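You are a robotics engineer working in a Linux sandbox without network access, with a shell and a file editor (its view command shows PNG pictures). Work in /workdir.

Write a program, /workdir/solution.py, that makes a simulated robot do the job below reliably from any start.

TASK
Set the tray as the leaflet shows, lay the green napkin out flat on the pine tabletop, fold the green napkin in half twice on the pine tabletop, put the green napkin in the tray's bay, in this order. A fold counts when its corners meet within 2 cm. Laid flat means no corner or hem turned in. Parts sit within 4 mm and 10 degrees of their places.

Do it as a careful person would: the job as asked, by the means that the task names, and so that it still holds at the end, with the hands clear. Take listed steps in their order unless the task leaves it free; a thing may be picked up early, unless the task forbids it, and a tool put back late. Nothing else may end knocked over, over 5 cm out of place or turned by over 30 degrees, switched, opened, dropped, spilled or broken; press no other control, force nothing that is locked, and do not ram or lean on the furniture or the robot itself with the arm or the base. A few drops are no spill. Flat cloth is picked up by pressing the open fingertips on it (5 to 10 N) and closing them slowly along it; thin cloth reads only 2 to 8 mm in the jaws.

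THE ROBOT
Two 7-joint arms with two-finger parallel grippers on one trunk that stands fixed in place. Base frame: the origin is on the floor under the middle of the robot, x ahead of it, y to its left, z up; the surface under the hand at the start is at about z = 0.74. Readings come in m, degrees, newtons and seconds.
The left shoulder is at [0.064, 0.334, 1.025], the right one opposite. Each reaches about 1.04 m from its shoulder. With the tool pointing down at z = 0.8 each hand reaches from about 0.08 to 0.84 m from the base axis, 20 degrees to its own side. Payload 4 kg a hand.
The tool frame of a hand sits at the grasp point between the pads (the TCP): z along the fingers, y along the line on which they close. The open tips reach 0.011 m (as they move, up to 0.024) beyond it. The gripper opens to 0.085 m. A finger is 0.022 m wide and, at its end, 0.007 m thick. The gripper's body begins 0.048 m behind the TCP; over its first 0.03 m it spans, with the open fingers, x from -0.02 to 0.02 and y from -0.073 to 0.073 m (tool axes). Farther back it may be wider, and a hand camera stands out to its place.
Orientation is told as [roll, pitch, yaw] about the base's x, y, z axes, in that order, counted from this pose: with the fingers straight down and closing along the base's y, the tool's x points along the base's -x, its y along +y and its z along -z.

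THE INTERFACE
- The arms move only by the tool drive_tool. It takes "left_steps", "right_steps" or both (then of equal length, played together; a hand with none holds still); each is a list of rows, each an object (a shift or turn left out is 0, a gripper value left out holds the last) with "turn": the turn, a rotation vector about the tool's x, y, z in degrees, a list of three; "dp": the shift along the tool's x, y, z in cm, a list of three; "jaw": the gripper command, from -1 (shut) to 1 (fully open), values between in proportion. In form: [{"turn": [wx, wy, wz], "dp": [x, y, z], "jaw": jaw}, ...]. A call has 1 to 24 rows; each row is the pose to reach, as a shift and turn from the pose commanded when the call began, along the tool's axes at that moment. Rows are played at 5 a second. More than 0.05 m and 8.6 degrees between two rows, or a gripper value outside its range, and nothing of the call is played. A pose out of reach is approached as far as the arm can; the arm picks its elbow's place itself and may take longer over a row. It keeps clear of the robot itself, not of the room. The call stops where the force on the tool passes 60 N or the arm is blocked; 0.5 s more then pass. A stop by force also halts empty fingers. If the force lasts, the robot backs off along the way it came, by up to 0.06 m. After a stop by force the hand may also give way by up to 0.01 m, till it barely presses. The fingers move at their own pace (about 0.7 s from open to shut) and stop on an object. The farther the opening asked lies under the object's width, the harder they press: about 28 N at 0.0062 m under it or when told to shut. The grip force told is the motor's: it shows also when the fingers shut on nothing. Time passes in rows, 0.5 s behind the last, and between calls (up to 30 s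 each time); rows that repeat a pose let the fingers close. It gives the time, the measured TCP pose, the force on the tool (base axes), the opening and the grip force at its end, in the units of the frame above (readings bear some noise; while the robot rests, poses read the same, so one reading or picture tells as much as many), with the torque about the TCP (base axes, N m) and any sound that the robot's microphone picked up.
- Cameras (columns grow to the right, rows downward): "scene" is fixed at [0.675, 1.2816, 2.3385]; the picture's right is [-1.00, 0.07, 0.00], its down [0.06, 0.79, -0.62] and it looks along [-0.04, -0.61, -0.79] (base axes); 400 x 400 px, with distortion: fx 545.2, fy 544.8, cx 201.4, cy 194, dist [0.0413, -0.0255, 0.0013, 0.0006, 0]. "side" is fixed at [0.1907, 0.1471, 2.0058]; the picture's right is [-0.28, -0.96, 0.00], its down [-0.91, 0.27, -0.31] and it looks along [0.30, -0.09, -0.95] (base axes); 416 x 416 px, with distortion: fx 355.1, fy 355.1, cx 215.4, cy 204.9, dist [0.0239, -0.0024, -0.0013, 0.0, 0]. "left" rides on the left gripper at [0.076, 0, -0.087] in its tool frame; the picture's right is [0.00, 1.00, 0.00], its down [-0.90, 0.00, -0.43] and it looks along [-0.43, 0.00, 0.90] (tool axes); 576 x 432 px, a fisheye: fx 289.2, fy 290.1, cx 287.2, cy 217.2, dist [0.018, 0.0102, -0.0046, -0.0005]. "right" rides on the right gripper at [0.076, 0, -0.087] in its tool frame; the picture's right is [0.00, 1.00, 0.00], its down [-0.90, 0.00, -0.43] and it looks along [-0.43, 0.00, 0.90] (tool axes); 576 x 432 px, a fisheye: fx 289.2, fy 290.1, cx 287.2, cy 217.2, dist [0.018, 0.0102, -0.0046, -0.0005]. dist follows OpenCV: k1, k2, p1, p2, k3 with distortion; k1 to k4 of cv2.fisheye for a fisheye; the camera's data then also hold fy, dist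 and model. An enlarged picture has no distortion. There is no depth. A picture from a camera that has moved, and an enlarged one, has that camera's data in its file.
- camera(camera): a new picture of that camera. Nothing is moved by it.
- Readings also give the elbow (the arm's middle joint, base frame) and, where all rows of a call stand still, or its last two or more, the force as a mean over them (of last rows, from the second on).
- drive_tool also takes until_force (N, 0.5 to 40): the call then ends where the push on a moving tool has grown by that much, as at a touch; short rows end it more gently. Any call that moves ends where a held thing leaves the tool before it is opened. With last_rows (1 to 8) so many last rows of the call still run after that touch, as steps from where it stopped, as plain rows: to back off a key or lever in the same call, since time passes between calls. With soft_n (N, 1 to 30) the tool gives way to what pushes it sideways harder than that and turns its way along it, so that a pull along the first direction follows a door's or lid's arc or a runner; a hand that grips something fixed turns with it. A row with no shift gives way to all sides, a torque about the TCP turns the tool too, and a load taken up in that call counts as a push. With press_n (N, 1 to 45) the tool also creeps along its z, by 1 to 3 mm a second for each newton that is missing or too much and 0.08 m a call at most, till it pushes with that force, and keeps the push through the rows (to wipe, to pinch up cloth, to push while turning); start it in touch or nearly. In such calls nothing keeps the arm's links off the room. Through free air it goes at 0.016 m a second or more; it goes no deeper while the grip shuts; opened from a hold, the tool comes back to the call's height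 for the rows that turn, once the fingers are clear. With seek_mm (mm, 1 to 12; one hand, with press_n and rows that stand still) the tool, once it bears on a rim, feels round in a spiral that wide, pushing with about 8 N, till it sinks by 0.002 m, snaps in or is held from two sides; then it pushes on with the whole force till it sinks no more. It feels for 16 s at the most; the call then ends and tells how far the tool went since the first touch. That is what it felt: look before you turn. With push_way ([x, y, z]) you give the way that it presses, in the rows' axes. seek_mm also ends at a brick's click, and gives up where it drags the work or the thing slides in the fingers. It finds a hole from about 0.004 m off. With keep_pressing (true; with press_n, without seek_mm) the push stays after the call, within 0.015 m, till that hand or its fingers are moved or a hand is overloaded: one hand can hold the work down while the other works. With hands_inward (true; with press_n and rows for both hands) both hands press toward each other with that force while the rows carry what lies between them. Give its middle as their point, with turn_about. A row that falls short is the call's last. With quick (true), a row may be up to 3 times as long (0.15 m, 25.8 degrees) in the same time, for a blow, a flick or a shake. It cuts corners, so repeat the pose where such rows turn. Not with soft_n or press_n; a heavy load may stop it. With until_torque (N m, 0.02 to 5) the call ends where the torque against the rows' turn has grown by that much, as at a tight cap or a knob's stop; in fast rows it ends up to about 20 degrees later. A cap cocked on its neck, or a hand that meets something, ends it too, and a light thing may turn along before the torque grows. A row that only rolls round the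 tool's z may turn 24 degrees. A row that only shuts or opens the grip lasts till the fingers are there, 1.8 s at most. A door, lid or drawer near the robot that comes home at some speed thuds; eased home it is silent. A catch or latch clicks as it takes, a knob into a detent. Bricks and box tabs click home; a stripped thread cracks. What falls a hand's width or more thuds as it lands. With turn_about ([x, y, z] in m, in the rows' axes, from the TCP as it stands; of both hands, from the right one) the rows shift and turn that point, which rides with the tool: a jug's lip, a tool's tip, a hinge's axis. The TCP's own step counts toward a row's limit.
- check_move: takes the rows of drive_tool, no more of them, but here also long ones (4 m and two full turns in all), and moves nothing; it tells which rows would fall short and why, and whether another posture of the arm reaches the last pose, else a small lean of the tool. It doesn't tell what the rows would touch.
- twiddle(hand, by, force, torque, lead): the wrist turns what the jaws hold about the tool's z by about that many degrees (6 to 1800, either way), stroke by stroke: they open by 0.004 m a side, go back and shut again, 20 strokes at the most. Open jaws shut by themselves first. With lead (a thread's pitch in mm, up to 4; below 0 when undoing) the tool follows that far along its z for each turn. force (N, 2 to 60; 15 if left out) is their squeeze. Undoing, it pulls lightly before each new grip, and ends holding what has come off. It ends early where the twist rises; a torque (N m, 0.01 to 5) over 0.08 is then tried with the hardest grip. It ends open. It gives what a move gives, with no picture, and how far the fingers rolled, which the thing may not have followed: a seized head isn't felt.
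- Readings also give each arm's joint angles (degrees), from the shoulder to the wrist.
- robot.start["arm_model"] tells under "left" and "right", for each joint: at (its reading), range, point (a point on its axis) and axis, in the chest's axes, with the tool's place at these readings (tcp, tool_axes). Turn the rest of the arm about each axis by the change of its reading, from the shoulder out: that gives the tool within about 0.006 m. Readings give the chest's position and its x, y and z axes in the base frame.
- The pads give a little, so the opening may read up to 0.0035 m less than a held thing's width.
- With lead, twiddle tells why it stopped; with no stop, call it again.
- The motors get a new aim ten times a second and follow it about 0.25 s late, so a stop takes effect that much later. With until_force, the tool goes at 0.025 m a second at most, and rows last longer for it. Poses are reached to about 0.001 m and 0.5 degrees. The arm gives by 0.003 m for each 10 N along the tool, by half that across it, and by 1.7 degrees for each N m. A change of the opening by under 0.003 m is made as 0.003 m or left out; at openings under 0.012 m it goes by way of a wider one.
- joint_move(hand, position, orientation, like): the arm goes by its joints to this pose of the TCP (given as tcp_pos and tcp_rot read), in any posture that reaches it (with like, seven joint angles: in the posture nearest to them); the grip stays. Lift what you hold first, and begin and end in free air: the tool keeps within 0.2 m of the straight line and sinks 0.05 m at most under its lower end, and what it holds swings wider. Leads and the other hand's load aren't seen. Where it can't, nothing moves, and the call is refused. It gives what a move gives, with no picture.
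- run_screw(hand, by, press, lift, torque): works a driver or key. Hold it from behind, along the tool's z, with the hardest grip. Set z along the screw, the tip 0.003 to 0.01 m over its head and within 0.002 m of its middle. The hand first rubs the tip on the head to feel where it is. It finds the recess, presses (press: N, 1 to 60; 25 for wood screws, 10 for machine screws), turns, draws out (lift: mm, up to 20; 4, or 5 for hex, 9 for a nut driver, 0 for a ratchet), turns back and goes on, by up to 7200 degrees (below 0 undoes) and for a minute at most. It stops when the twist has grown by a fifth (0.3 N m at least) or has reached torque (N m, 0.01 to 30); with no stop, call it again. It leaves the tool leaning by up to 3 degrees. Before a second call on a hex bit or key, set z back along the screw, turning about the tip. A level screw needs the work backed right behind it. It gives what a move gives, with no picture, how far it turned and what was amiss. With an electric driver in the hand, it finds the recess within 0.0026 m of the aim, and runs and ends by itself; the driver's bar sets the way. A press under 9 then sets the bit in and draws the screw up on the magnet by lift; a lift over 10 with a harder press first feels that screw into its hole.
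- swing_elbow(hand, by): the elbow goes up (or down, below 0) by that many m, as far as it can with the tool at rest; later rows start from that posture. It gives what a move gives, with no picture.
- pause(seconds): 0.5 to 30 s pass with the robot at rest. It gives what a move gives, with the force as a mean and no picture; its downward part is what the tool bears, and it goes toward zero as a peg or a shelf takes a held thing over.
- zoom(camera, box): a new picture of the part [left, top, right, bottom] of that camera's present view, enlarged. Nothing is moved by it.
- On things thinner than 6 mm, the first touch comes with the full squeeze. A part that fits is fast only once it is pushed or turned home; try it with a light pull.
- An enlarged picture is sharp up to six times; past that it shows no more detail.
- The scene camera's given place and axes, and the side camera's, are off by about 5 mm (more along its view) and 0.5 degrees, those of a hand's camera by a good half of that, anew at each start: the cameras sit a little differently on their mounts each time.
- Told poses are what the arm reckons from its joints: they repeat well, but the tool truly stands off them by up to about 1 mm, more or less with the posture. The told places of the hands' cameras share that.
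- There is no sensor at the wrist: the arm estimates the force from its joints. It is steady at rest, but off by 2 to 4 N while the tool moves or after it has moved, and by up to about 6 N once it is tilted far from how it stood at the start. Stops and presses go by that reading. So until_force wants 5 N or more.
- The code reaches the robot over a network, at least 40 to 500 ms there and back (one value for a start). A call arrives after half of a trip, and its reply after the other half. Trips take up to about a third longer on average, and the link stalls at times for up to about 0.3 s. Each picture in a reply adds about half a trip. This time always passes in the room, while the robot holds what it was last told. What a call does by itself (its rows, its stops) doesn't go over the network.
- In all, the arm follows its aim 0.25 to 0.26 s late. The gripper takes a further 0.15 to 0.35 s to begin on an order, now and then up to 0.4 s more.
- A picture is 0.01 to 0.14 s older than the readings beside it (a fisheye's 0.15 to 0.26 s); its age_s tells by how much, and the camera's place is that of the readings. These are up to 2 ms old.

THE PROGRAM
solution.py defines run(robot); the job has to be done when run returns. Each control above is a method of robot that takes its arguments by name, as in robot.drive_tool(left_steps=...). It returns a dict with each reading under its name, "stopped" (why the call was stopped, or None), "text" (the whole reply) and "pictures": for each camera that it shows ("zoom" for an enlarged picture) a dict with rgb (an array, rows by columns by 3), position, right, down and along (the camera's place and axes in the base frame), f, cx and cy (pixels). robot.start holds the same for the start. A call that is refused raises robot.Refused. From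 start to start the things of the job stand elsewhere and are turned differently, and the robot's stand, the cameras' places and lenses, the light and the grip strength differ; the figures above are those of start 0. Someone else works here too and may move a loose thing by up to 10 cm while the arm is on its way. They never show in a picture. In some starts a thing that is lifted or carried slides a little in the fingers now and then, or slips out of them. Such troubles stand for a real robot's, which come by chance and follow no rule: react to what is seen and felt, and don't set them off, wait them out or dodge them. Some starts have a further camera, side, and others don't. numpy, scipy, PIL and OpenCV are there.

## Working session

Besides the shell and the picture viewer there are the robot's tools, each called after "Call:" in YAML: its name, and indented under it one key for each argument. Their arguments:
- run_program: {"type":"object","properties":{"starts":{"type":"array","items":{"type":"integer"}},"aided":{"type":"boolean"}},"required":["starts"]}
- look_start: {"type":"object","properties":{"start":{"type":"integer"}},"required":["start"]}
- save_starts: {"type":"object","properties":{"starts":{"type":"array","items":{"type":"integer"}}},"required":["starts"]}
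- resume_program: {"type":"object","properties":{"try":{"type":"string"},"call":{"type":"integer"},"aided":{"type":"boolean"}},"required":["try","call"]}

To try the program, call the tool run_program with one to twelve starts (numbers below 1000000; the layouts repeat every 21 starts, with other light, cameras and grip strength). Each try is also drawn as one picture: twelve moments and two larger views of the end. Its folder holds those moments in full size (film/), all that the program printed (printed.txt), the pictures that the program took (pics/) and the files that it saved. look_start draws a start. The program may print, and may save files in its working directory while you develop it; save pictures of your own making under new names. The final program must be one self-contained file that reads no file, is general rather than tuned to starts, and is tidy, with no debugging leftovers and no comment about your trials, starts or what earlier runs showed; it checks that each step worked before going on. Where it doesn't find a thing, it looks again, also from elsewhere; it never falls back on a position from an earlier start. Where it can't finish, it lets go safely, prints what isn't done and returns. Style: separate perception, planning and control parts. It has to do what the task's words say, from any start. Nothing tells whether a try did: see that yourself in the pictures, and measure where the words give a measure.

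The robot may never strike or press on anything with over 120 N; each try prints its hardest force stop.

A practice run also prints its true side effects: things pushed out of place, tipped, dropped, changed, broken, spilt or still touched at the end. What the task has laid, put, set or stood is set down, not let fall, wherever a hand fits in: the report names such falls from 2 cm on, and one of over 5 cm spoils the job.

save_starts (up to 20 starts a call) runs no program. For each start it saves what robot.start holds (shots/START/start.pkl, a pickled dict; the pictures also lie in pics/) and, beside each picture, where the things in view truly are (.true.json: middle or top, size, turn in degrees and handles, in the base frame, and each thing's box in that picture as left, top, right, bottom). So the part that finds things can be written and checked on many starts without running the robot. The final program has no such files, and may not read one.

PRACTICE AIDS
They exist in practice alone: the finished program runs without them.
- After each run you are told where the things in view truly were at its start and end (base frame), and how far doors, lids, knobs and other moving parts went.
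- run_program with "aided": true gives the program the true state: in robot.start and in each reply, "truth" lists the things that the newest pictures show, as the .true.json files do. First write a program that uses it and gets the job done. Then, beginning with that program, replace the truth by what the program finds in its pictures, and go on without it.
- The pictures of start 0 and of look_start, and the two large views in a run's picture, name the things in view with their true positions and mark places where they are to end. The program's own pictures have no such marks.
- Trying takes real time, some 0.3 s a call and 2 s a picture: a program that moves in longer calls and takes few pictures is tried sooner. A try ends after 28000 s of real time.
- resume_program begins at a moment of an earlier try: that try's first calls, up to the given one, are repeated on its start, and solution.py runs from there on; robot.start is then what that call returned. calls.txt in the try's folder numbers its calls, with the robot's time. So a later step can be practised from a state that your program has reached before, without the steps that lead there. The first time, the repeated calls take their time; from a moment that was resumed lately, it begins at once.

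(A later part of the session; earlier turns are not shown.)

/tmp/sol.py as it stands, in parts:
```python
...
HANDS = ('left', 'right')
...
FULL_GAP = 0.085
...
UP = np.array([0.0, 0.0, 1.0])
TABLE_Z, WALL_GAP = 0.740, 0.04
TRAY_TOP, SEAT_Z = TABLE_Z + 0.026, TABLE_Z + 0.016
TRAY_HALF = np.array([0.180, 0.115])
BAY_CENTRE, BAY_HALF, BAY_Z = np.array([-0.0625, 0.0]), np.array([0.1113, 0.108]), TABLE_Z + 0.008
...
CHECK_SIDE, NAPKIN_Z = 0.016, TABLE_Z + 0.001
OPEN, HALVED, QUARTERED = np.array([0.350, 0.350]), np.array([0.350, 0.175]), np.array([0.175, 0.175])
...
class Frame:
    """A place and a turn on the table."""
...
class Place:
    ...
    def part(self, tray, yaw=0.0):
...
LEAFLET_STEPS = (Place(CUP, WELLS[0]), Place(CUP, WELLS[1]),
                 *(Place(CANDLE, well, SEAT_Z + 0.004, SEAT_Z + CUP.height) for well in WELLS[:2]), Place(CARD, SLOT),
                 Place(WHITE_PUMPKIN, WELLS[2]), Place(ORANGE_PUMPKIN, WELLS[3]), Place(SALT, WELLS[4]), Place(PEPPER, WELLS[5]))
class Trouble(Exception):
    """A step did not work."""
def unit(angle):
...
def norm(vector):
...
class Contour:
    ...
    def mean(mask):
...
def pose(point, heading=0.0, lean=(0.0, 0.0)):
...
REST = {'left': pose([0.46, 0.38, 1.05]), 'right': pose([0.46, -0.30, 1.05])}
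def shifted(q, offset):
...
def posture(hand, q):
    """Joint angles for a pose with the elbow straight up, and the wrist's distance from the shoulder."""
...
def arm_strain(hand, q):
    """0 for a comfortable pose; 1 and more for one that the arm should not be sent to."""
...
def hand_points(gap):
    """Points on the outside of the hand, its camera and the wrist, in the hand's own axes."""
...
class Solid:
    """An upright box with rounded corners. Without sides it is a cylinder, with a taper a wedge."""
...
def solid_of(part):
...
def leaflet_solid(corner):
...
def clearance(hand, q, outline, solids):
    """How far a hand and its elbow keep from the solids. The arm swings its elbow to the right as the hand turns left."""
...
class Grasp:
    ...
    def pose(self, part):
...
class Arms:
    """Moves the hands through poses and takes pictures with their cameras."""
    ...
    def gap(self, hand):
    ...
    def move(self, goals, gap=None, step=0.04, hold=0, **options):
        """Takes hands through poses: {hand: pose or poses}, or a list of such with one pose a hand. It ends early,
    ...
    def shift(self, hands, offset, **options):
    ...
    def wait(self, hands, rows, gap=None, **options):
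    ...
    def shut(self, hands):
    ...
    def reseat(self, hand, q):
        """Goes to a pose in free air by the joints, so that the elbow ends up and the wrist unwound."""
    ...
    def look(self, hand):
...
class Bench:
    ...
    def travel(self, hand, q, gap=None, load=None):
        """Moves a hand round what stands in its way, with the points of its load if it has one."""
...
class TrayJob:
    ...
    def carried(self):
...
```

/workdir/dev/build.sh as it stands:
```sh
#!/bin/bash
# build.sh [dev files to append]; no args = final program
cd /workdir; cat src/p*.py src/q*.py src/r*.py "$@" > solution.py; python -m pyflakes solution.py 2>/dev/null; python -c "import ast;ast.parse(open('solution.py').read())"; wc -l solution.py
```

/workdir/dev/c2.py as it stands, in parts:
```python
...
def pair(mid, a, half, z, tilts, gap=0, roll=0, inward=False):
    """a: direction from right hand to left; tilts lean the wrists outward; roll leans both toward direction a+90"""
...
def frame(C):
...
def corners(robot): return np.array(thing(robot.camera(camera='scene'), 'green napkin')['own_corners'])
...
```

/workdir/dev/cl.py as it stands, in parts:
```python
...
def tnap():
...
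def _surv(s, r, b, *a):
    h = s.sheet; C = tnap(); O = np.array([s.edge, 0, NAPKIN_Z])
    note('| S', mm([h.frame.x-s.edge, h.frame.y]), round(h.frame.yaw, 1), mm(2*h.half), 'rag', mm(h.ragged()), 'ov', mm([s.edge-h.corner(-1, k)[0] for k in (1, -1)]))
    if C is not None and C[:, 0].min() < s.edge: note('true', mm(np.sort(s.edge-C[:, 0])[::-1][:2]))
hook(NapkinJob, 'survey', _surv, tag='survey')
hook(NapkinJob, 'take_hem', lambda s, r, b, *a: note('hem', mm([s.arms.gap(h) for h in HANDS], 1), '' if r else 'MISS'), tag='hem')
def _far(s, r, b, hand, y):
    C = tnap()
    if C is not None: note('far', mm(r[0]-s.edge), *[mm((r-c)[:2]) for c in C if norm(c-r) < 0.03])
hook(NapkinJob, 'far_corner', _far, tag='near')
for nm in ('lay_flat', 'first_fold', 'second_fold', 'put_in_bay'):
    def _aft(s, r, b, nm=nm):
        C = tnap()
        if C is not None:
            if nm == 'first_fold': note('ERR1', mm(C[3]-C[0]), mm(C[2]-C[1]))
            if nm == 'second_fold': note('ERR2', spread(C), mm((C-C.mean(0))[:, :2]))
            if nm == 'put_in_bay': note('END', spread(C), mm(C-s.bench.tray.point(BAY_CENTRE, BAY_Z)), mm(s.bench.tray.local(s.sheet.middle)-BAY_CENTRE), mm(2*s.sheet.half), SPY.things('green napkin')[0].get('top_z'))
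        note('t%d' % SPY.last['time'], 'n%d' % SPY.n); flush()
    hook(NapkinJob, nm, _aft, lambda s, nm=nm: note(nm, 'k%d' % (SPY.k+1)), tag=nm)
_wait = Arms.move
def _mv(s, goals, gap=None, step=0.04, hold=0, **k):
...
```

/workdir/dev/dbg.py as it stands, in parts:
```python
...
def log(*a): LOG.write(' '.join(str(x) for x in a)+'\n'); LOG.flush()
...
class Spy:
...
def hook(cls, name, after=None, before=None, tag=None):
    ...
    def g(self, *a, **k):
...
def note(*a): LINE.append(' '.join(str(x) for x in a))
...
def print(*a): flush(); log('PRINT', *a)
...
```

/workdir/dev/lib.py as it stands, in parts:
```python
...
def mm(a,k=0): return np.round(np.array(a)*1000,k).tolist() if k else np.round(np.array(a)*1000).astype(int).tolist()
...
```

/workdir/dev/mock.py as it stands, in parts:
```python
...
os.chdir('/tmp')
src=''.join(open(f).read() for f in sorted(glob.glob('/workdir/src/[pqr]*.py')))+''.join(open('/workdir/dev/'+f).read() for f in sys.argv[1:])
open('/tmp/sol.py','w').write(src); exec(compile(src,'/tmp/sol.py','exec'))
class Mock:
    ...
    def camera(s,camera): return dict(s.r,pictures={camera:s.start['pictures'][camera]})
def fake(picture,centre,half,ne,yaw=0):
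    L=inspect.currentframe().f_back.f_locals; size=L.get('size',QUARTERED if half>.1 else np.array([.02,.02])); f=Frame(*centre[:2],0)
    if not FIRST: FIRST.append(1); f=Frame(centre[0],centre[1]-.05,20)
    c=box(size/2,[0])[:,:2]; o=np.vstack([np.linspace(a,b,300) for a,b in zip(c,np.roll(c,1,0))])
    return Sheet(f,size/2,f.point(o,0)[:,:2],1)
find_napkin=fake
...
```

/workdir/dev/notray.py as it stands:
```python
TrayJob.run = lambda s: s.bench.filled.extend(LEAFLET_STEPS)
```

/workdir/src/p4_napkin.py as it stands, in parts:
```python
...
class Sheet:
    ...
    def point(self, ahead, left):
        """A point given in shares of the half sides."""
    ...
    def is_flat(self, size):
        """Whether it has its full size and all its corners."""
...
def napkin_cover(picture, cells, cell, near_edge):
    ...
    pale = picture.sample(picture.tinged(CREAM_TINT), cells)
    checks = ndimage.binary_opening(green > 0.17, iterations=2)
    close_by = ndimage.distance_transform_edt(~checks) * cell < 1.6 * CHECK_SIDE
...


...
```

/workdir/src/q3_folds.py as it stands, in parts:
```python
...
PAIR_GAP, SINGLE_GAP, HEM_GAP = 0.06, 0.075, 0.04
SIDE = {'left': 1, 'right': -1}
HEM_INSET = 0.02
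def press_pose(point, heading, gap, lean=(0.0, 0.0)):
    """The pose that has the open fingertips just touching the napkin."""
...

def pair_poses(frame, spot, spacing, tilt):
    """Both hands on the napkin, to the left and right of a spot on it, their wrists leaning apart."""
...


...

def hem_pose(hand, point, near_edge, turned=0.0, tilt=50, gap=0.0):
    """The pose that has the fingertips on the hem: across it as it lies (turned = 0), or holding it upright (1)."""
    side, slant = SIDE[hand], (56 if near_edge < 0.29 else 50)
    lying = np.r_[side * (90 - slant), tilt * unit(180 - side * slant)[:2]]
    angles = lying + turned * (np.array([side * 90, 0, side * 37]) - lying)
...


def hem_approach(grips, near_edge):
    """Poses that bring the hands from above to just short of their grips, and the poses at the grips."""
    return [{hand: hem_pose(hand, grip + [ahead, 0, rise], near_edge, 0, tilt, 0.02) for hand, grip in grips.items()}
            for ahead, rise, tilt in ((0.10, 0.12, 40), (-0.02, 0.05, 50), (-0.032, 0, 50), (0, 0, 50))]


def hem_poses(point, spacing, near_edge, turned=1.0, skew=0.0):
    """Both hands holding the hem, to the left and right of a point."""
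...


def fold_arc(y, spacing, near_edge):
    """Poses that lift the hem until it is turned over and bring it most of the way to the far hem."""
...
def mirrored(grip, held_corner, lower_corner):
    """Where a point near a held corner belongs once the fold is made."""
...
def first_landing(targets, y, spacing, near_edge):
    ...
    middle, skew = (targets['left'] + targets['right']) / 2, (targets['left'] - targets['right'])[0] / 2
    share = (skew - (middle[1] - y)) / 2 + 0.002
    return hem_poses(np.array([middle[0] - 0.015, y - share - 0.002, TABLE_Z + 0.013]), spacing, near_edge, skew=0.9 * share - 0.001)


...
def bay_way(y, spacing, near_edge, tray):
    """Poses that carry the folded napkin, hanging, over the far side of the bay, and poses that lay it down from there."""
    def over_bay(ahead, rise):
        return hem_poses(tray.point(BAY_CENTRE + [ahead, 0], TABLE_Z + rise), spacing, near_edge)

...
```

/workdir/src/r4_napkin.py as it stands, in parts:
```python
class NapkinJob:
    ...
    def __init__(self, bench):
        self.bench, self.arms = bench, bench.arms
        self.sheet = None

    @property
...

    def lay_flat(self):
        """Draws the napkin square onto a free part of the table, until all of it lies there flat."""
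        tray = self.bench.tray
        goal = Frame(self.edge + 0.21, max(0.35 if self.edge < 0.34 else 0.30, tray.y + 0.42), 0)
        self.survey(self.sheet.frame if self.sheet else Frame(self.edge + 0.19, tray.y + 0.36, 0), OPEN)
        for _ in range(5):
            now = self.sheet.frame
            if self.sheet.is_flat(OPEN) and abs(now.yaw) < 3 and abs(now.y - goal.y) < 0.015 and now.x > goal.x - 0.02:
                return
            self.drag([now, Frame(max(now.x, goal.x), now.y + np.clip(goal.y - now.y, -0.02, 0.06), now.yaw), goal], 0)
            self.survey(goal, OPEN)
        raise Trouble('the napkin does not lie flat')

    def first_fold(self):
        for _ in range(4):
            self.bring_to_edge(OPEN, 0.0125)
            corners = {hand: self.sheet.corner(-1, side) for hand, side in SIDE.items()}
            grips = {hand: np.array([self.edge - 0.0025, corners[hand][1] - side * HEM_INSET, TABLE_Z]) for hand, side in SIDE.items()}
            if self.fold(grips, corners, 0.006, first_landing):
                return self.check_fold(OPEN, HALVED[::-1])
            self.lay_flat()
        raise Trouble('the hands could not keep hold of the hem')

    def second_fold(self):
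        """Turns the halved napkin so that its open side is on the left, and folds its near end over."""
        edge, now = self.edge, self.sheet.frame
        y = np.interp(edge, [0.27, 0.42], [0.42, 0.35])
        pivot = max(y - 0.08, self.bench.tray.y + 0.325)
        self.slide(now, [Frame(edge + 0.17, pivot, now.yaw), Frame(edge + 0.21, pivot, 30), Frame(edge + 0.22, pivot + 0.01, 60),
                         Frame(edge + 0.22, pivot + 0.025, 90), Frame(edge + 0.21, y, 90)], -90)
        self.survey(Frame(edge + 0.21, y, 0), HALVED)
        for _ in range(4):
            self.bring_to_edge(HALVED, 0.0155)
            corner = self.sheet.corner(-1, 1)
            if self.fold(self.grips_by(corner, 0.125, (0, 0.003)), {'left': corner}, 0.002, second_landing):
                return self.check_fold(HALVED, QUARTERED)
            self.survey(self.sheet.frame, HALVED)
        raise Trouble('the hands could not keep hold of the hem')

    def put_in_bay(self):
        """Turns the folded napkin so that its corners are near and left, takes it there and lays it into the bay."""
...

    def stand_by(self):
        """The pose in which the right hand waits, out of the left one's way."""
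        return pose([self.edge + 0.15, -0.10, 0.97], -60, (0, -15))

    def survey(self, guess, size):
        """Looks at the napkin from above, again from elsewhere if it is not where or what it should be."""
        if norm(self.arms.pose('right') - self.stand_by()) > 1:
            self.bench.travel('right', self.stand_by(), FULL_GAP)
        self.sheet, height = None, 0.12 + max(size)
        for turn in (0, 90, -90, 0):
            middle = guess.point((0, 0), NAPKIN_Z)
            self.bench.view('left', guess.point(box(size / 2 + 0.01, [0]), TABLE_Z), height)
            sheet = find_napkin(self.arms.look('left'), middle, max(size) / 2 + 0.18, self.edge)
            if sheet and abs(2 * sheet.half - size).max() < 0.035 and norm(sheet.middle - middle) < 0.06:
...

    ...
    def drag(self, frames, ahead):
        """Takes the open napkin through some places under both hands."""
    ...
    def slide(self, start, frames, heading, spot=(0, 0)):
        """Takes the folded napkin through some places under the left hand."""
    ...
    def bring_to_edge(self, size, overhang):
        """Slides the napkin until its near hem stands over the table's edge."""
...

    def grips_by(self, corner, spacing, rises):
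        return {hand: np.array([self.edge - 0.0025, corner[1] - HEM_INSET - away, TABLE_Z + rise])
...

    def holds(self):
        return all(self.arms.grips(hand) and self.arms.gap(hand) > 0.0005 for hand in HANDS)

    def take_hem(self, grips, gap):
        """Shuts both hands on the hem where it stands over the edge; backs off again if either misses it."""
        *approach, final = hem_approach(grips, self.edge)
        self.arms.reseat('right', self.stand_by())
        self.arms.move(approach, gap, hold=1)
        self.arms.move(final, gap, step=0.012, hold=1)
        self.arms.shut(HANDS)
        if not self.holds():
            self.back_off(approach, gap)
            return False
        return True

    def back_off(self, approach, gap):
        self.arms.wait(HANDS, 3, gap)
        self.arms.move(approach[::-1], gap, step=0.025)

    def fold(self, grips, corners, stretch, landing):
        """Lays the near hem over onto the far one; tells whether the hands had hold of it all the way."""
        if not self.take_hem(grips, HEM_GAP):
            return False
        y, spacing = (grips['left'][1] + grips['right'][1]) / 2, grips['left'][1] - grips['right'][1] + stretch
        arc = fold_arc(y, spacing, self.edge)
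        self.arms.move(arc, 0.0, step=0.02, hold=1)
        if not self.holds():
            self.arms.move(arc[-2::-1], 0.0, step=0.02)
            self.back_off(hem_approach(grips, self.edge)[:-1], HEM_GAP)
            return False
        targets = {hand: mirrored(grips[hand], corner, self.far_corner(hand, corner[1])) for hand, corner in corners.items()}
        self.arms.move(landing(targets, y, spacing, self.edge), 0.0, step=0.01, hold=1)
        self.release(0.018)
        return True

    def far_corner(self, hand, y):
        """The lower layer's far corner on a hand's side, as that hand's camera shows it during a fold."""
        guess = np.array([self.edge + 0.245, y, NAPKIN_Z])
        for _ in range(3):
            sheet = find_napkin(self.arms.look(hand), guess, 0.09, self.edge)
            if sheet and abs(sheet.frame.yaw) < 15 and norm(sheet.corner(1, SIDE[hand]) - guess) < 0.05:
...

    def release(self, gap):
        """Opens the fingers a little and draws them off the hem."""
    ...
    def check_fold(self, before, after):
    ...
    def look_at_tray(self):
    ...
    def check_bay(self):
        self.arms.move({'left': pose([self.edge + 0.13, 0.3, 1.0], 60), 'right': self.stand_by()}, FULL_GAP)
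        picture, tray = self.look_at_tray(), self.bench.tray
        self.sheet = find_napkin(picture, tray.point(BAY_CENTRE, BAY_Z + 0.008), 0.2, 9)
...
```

```bash
cd /workdir; python - <<'E'
def sub(p,a,b,n=1):
    p='/workdir/src/'+p; s=open(p).read(); assert a in s,(p,a); open(p,'w').write(s.replace(a,b,n))
def between(p,a,b,new):
    p='/workdir/src/'+p; s=open(p).read(); i=s.index(a); j=s.index(b,i); open(p,'w').write(s[:i]+new+s[j:])
open('/workdir/dev/ed.py','w').write('''def sub(p,a,b,n=1):
    p='/workdir/src/'+p; s=open(p).read(); assert a in s,(p,a); open(p,'w').write(s.replace(a,b,n))
def between(p,a,b,new):
    p='/workdir/src/'+p; s=open(p).read(); i=s.index(a); j=s.index(b,i) if b else len(s); open(p,'w').write(s[:i]+new+s[j:])
''')
sub('p4_napkin.py','green > 0.17','green > 0.12')
between('q3_folds.py','def pair_poses','def hem_pose(','''def pair_poses(frame, spot, spacing, tilt, swing):
    """Both hands on the napkin, to the left and right of a spot on it. The right wrist leans toward its shoulder."""
    stances = {'left': (frame.yaw + 90, 5), 'right': (frame.yaw - 90 - swing, tilt)}
    return {hand: press_pose(frame.point(np.add(spot, (0, SIDE[hand] * spacing / 2)), 0), heading, PAIR_GAP, lean * unit(heading))
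            for hand, (heading, lean) in stances.items()}


def plan_drag(frames, ahead, solids):
    """Poses in which both hands take the open napkin through some places, pressing as far apart as there is room for."""
    outline = hand_points(PAIR_GAP)
    best, least = None, np.inf
    for back, narrower, tilt, swing in product((0, 0.03, 0.06, 0.10), (0, 0.04, 0.08), (20, 33), (0, 30)):
        cost = 6 * (back + narrower) + (tilt + swing) / 200
        if cost < least:
            way = [pair_poses(frame, (ahead - back, narrower / 2), 0.24 - narrower, tilt, swing) for frame in frames]
            strain = max(arm_strain(hand, shifted(q, rise * UP)) for pair in way for hand, q in pair.items() for rise in (0, 0.12))
            room = min(clearance('right', pair['right'], outline, solids) for pair in way)
            cost += 2 * max(0.5, strain) ** 2 + 200 * max(0, 0.008 - room)
            if cost < least:
                best, least = way, cost
    return best


''')
between('q3_folds.py','def hem_approach','def hem_poses','''def hem_approach(grips, near_edge):
    """Poses that bring the hands from above to just short of their grips, and last the poses at the grips."""
    return [{hand: hem_pose(hand, grip + [-back, -aside * (hand == 'right'), rise], near_edge, gap=0.02) for hand, grip in grips.items()}
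            for back, aside, rise in ((0.01, 0.10, 0.16), (0.02, 0, 0.05), (0.032, 0, 0), (0, 0, 0))]


''')
sub('q3_folds.py',"turned=0.0, tilt=50, gap=0.0","turned=0.0, gap=0.0")
sub('q3_folds.py',"tilt * unit(180","50 * unit(180")
sub('q3_folds.py',"/ 2 + 0.002\n","/ 2 + 0.0005\n")
sub('q3_folds.py',"middle[0] - 0.015","middle[0] - 0.0165")
sub('q3_folds.py',"BAY_CENTRE + [ahead, 0]","BAY_CENTRE + [ahead, 0.009]")
sub('q3_folds.py','''def hem_pose(''','''def hem_grips(corners, near_edge, spacing=None):
    """Where the fingertips take the hem: one hand by each corner, or both by the left one, where the layers lie higher."""
    left = np.array([near_edge - 0.0025, corners['left'][1] - HEM_INSET, TABLE_Z])
    if spacing is None:
        return {'left': left, 'right': np.array([left[0], corners['right'][1] + HEM_INSET, TABLE_Z])}
    return {'left': left + 0.0005 * UP, 'right': left + [0, -spacing, 0.004]}


def hem_pose(''')
between('r4_napkin.py','    def lay_flat','    def stand_by','''    def lay_flat(self):
        """Draws the napkin square onto a free part of the table, until all of it lies there flat.
        Cloth wrinkles ahead of the hands and is drawn smooth behind them, so they press near the hem that leads."""
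        tray = self.bench.tray
        y = max(0.35 if self.edge < 0.34 else 0.30, tray.y + 0.42)
        self.survey(self.sheet.frame if self.sheet else Frame(self.edge + 0.19, tray.y + 0.36, 0), OPEN)
        for _ in range(6):
            now = self.sheet.frame
            on_table = self.sheet.outline[:, 0].min() > self.edge + 0.003
            if on_table and self.sheet.is_flat(OPEN) and abs(now.yaw) < 3 and abs(now.y - y) < 0.02:
                return
            forward = not on_table or now.x < self.edge + 0.2
            goal = Frame(self.edge + (0.215 if forward else 0.185), y, 0)
            clear = Frame(max(now.x, goal.x), now.y + np.clip(goal.y - now.y, -0.02, 0.06), now.yaw)
            self.drag([now, clear, goal], np.clip(3 * (goal.x - now.x), -0.08, 0.08))
            self.survey(goal, OPEN)
        raise Trouble('the napkin does not lie flat')

    def first_fold(self):
        for _ in range(4):
            self.bring_to_edge(OPEN, 0.0135)
            if self.take_hem(None, HEM_GAP) and self.fold(0.006, first_landing):
                return self.check_fold(OPEN, HALVED[::-1])
            self.lay_flat()
        raise Trouble('the hands could not keep hold of the hem')

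    def second_fold(self):
        """Turns the halved napkin so that its open side is on the left, and folds its near end over."""
        edge, now = self.edge, self.sheet.frame
        y = np.interp(edge, [0.27, 0.42], [0.42, 0.35])
        pivot = max(y - 0.08, self.bench.tray.y + 0.325)
        self.slide(now, [Frame(edge + 0.17, pivot, now.yaw), Frame(edge + 0.21, pivot, 30), Frame(edge + 0.22, pivot + 0.01, 60),
                         Frame(edge + 0.22, pivot + 0.025, 90), Frame(edge + 0.21, y, 90)], -90)
        self.survey(Frame(edge + 0.21, y, 0), HALVED)
        for _ in range(4):
            self.bring_to_edge(HALVED, 0.0165)
            if self.take_hem(0.125, HEM_GAP) and self.fold(0.002, second_landing):
                return self.check_fold(HALVED, QUARTERED)
            self.survey(self.sheet.frame, HALVED)
        raise Trouble('the hands could not keep hold of the hem')

    def put_in_bay(self):
        """Turns the folded napkin so that its corners are near and left, takes it there and lays it into the bay."""
        now = self.sheet.frame
        turned = Frame(self.edge + 0.15, now.y, 90)
        self.slide(now, [replace(turned, yaw=now.yaw), turned], -45)
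        self.survey(replace(turned, yaw=0), QUARTERED)
        self.look_at_tray()
        for _ in range(4):
            self.bring_to_edge(QUARTERED, 0.017)
            if self.take_hem(0.10, HEM_GAP + 0.01):
                carry, lay = bay_way(self.grips['left'][1] - 0.05, 0.10, self.edge, self.bench.tray)
                self.arms.move(carry, 0.0, step=0.025, hold=3)
                self.arms.move(lay, 0.0, step=0.016, hold=1)
                self.release(0.022)
                return self.check_bay()
            self.survey(self.sheet.frame, QUARTERED)
        raise Trouble('the hands could not take the folded napkin')

''')
between('r4_napkin.py','    def stand_by','        self.sheet, height','''    def stand_by(self):
        """Takes the right hand out of the left one's way."""
        now, aside = self.arms.pose('right'), pose([self.edge + 0.15, -0.10, 0.97], -60, (0, -15))
        if norm((now - aside)[:3]) > 0.01:
            if now[2] < 0.9:
                self.arms.shift(['right'], (0.92 - now[2]) * UP)
            self.arms.reseat('right', aside)
            self.arms.wait(['right'], 1, FULL_GAP)

    def survey(self, guess, size):
        """Looks at the napkin from above, again from elsewhere if it is not where or what it should be."""
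        self.stand_by()
''')
between('r4_napkin.py','    def grips_by','    def release','''    def holds(self):
        return all(self.arms.grips(hand) and self.arms.gap(hand) > 0.0005 for hand in HANDS)

    def take_hem(self, spacing, gap):
        """Shuts both hands on the hem where it stands over the edge. They back off again if a close look does not show
        its corners there, or if either hand misses it."""
        arms = self.arms
        expected = {hand: self.sheet.corner(-1, SIDE[hand]) for hand in (HANDS[:1] if spacing else HANDS)}
        approach = hem_approach(hem_grips(expected, self.edge, spacing), self.edge)[:-1]
        arms.move({'left': approach[0]['left']}, gap)
        arms.reseat('right', approach[0]['right'])
        arms.move(approach[1:], gap, step=0.03, hold=1)
        self.corners = {hand: self.close_look(hand, corner, -1, 0.015) for hand, corner in expected.items()}
        if all(corner is not None for corner in self.corners.values()):
            self.grips = hem_grips(self.corners, self.edge, spacing)
            arms.move(hem_approach(self.grips, self.edge)[-2:], gap, step=0.012, hold=1)
            arms.shut(HANDS)
            if self.holds():
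                return True
        self.back_off(approach, gap)
        return False

    def back_off(self, approach, gap):
        self.arms.wait(HANDS, 3, gap)
        self.arms.move(approach[::-1], gap, step=0.025)

    def close_look(self, hand, guess, ahead, leeway):
        """The napkin's near or far corner on a hand's side, as that hand's camera shows it close to a guess; or None."""
        sheet = find_napkin(self.arms.look(hand), np.r_[guess[:2], NAPKIN_Z], 0.09, self.edge)
        if sheet and abs(sheet.frame.yaw) < 15 and norm((sheet.corner(ahead, SIDE[hand]) - guess)[:2]) < leeway:
            return sheet.corner(ahead, SIDE[hand])
        return None

    def fold(self, stretch, landing):
        """Lays the held hem over onto the far one; tells whether the hands had hold of it all the way."""
        grips = self.grips
        y, spacing = (grips['left'][1] + grips['right'][1]) / 2, grips['left'][1] - grips['right'][1] + stretch
        arc = fold_arc(y, spacing, self.edge)
        self.arms.move(arc, 0.0, step=0.02, hold=1)
        if not self.holds():
            self.arms.move(arc[-2::-1], 0.0, step=0.02)
            self.back_off(hem_approach(grips, self.edge)[:-1], HEM_GAP)
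            return False
        targets = {hand: mirrored(grips[hand], corner, self.far_corner(hand, corner[1])) for hand, corner in self.corners.items()}
        self.arms.move(landing(targets, y, spacing, self.edge), 0.0, step=0.01, hold=1)
        self.release(0.018)
        return True

    def far_corner(self, hand, y):
        for _ in range(3):
            corner = self.close_look(hand, np.array([self.edge + 0.245, y, NAPKIN_Z]), 1, 0.05)
            if corner is not None:
                return corner
            self.arms.shift(HANDS, [-0.015, 0, 0.01], gap=0.0, step=0.01, hold=1)
        raise Trouble("the napkin's far corner does not show")

''')
sub('r4_napkin.py',"        self.sheet = None\n","        self.sheet = self.corners = self.grips = None\n")
sub('r4_napkin.py',"        self.bench.travel('right', self.stand_by(), FULL_GAP)\n        return picture","        self.stand_by()\n        return picture")
sub('r4_napkin.py',"        self.arms.move({'left': pose([self.edge + 0.13, 0.3, 1.0], 60), 'right': self.stand_by()}, FULL_GAP)\n","        self.arms.shift(HANDS, 0.06 * UP)\n        self.arms.move({'left': REST['left']}, FULL_GAP)\n        self.stand_by()\n")
E
python - <<'E'
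p='/workdir/dev/cl.py'; s=open(p).read()
s=s[:s.index('_wait = Arms.move')]
a=s.index('def _far'); b=s.index("for nm in")
s=s[:a]+'''def _far(s, r, b, hand, guess, ahead, leeway):
    C = tnap()
    if r is None: note('NOCORNER')
    else: note('cnr', mm(r[0]-s.edge), *[str(mm((r-c)[:2])).replace(' ', '') for c in (C if C is not None else []) if norm(c-r) < 0.03 and (C[:, 1].max()-C[:, 1].min() > 0.2)])
hook(NapkinJob, 'close_look', _far, tag=lambda s, h, g, a, l: 'near' if a > 0 else 'hem')
'''+s[b:]
s=s.replace("    if C is not None and C[:, 0].min() < s.edge: note('true', mm(np.sort(s.edge-C[:, 0])[::-1][:2]))\n","")
s=s.replace("mm(C-s.bench.tray.point(BAY_CENTRE, BAY_Z)), ","mm((C-C.mean(0))[:, :2]), ")
open(p,'w').write(s)
E
sed -i 's/f=Frame(\*centre\[:2\],0)$/f=Frame(*centre[:2],0)\n    if half<.1: f=Frame(centre[0]-.01*L["ahead"],centre[1]-.01*SIDE[L["hand"]],0)/' dev/mock.py
python dev/mock.py dbg.py cl.py notray.py | sed 's/E[0-9]* //g' | tail -5 | cut -c1-200
cat > dev/t12.py <<'E'
from lib import *
for tx,ty,x,y,yaw in ((.595,-.07,.61,.215,-13.5),(.595,-.22,.551,.112,-27),(.645,-.07,.58,.285,20),(.645,-.02,.645,.318,-4),(.495,-.02,.455,.392,-17),(.545,-.07,.524,.246,12),(.495,-.22,.473,.18,-8)):
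    ne=tx-.225; tray=Frame(tx,ty,0); S=[Solid(tray,TRAY_HALF,0,TRAY_TOP),leaflet_solid(Frame(tx+.2,ty-.09,0))]+[solid_of(p.part(tray)) for p in LEAFLET_STEPS]
    now=Frame(x,y,yaw); goal=Frame(ne+.215,max(0.35 if ne < 0.34 else 0.30,ty+.42),0); cl=Frame(max(now.x, goal.x), now.y + np.clip(goal.y - now.y, -0.02, 0.06), now.yaw)
    ah=np.clip(3*(goal.x-now.x),-.08,.08); w=plan_drag([now,cl,goal],ah,S)
    ap=hem_approach(hem_grips({'left':np.array([ne,.5,0])},ne,.1),ne)
    print(tx,ty,round(ah,2),w[-1]['right'].round(2)-[goal.x,goal.y,0,0,0,0],[round(max(arm_strain(h,q) for h,q in p.items()),1) for p in w],mm([clearance('right',p['right'],hand_points(.06),S) for p in w]),posture('right',ap[0]['right'])[0].round(),posture('left',ap[0]['left'])[0].round())
E
python dev/t12.py
```

```text
lay_flat k0 | S [190, 240] 20 [350, 350] rag 0 ov [34, -85] | S [215, 350] 0 [350, 350] rag 0 ov [-40, -40] t16 n17
first_fold k2 | S [161, 350] 0 [350, 350] rag 0 ov [14, 14] cnr -14 cnr -14 hem [2.0, 2.0]  cnr 245 cnr 245 | S [160, 350] 0 [175, 350] rag 0 ov [-73, -73] t55 n47
second_fold k8 | S [210, 373] 0 [350, 175] rag 0 ov [-35, -35] | S [158, 373] 0 [350, 175] rag 0 ov [17, 17] cnr -17 hem [2.0, 2.0]  cnr 245 | S [160, 373] 0 [175, 175] rag 0 ov [-73, -73] t102 n79
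put_in_bay k13 | S [150, 373] 0 [175, 175] rag 0 ov [-62, -62] | S [70, 373] 0 [175, 175] rag 0 ov [17, 17] cnr -17 hem [2.0, 2.0]  t157 n117
end t 157.90000000000003 cpu 6 elbow y -0.249
0.595 -0.07 -0.08 [ -0.075  -0.13    0.76  -90.      0.    -20.   ] [0.2, 0.5, 0.3] [8, 8, 8] [ 73.  36.   0. 107. -61. -20. -46.] [-69.  30.   0. 121. -46.  68.  63.]
0.595 -0.22 0.08 [  0.015  -0.13    0.76  -90.      0.    -20.   ] [0.6, 0.4, 0.2] [8, 8, 8] [ 73.  36.   0. 107. -61. -20. -46.] [-69.  30.   0. 121. -46.  68.  63.]
0.645 -0.07 0.08 [  -0.025   -0.09     0.76  -120.     -16.5    -28.58 ] [0, 0.5, 0.8] [8, 8, 8] [ 67.  37.   0. 103. -55. -16. -47.] [-62.  32.   0. 117. -51.  67.  58.]
0.645 -0.02 -0.03 [ -0.095  -0.09    0.76  -90.      0.    -33.   ] [0, 0.1, 0.3] [8, 8, 8] [ 67.  37.   0. 103. -55. -16. -47.] [-62.  32.   0. 117. -51.  67.  58.]
0.495 -0.02 0.08 [  0.075  -0.13    0.76  -90.      0.    -33.   ] [0.6, 0.4, 0.1] [8, 8, 8] [ 83.  33.   0. 113. -59. -24. -51.] [-82.  30.   0. 121. -32.  73.  70.]
0.545 -0.07 0.03 [  0.005  -0.13    0.76  -90.      0.    -20.   ] [0, 0.1, 0.3] [8, 8, 8] [ 79.  35.   0. 109. -67. -24. -44.] [-77.  29.   0. 123. -41.  69.  67.]
0.495 -0.22 0.04 [  0.035  -0.13    0.76  -90.      0.    -20.   ] [0.1, 0.1, 0.3] [8, 8, 8] [ 83.  33.   0. 113. -59. -24. -51.] [-82.  30.   0. 121. -32.  73.  70.]
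```

```bash
cd /workdir/dev; python - <<'E'
from ed import *
sub('q3_folds.py',"cost += 2 * max(0.5, strain) ** 2 + 200","cost += strain / 4 + 10 * max(0, strain - 0.9) + 200")
sub('q3_folds.py',"(20, 33), (0, 30)):","(20, 27, 33), (0, 30)):")
sub('q3_folds.py',"for rise in (0, 0.12))","for rise in (0, 0.05))")
sub('r4_napkin.py',"(0.215 if forward else 0.185)","(0.21 if forward else 0.185)")
E
cd ..; python dev/t12.py | cut -c1-110; dev/build.sh dev/dbg.py dev/cl.py; python dev/mock.py dbg.py cl.py notray.py | tail -1
```

```text
0.595 -0.07 -0.08 [ -0.075  -0.13    0.76  -90.      0.    -27.   ] [0.4, 0.3, 0] [8, 8, 8] [ 73.  36.   0. 10
0.595 -0.22 0.08 [  0.075  -0.13    0.76  -90.      0.    -27.   ] [0.5, 0.4, 0.7] [8, 8, 8] [ 73.  36.   0. 1
0.645 -0.07 0.08 [  -0.025   -0.09     0.76  -120.     -16.5    -28.58 ] [0, 0.5, 0.8] [8, 8, 8] [ 67.  37.   
0.645 -0.02 -0.03 [ -0.065  -0.13    0.76  -90.      0.    -27.   ] [0.0, 0.2, 0.5] [8, 8, 8] [ 67.  37.   0. 
0.495 -0.02 0.08 [  0.075  -0.13    0.76  -90.      0.    -27.   ] [0.6, 0.6, 0.4] [8, 8, 8] [ 83.  33.   0. 1
0.545 -0.07 0.03 [  0.005  -0.13    0.76  -90.      0.    -27.   ] [0, 0, 0] [8, 8, 8] [ 79.  35.   0. 109. -6
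0.495 -0.22 0.04 [  0.035  -0.13    0.76  -90.      0.    -20.   ] [0.1, 0.1, 0.3] [8, 8, 8] [ 83.  33.   0. 1
1694 solution.py
end t 158.10000000000002 cpu 7 elbow y -0.249
```

```bash
cd /workdir; cat >> dev/dbg.py <<'E'
def _lost(s, r, b, gap):
    if b is None: return
    SPY.tag = 'lost'; s.arms.look('right'); k = s.place.kind
    T = [o for o in SPY.r.camera(camera='scene').get('truth', []) if o['name'] == k.name]
    note('LOST at', mm(b-[s.bench.tray.x, s.bench.tray.y, TABLE_Z]), [(mm(np.array(o['centre'])-[s.bench.tray.x, s.bench.tray.y, TABLE_Z]), o['tilt']) for o in T])
hook(TrayJob, 'withdraw', _lost, lambda s, gap: s.carried().foot if gap == s.grasp.open_gap and s.held else None)
E
dev/build.sh dev/dbg.py dev/cl.py; cat > dev/sum.sh <<'E'
#!/bin/bash
# sum.sh NNN : short summary of a batch
cd /workdir; for d in runs/$1_*; do f=$d/log.txt
echo "${d#runs/} L$(( ${d##*start} % 21 )) ok$(grep -c ' OK t' $f) $(grep -ho 'ERR1 [^t]*' $f | sed 's/, /,/g')$(grep -ho 'ERR2 [0-9]*' $f) $(grep -ho 'END [0-9]*' $f) S$(grep -o '| S' $f | wc -l) $(grep -h '^end' $f | cut -d' ' -f3)"
grep -h -o -E "^[a-z]+ k[0-9]+.*(MOVED|MISS|LOST).*|NOCORNER|NOTRAY|PRINT.*|.*Error.*|REFUSED.*|stop .*" $f | grep -v 'held thing left the tool; the comm$' | grep -v 'held thing left the tool; the comman$' | sed -E 's/ (search|look) .* g-?[0-9]+\// g../; s/, /,/g' | cut -c1-${2:-170} | sed 's/^/     /'
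done
E
chmod +x dev/sum.sh
```

```text
1700 solution.py
```

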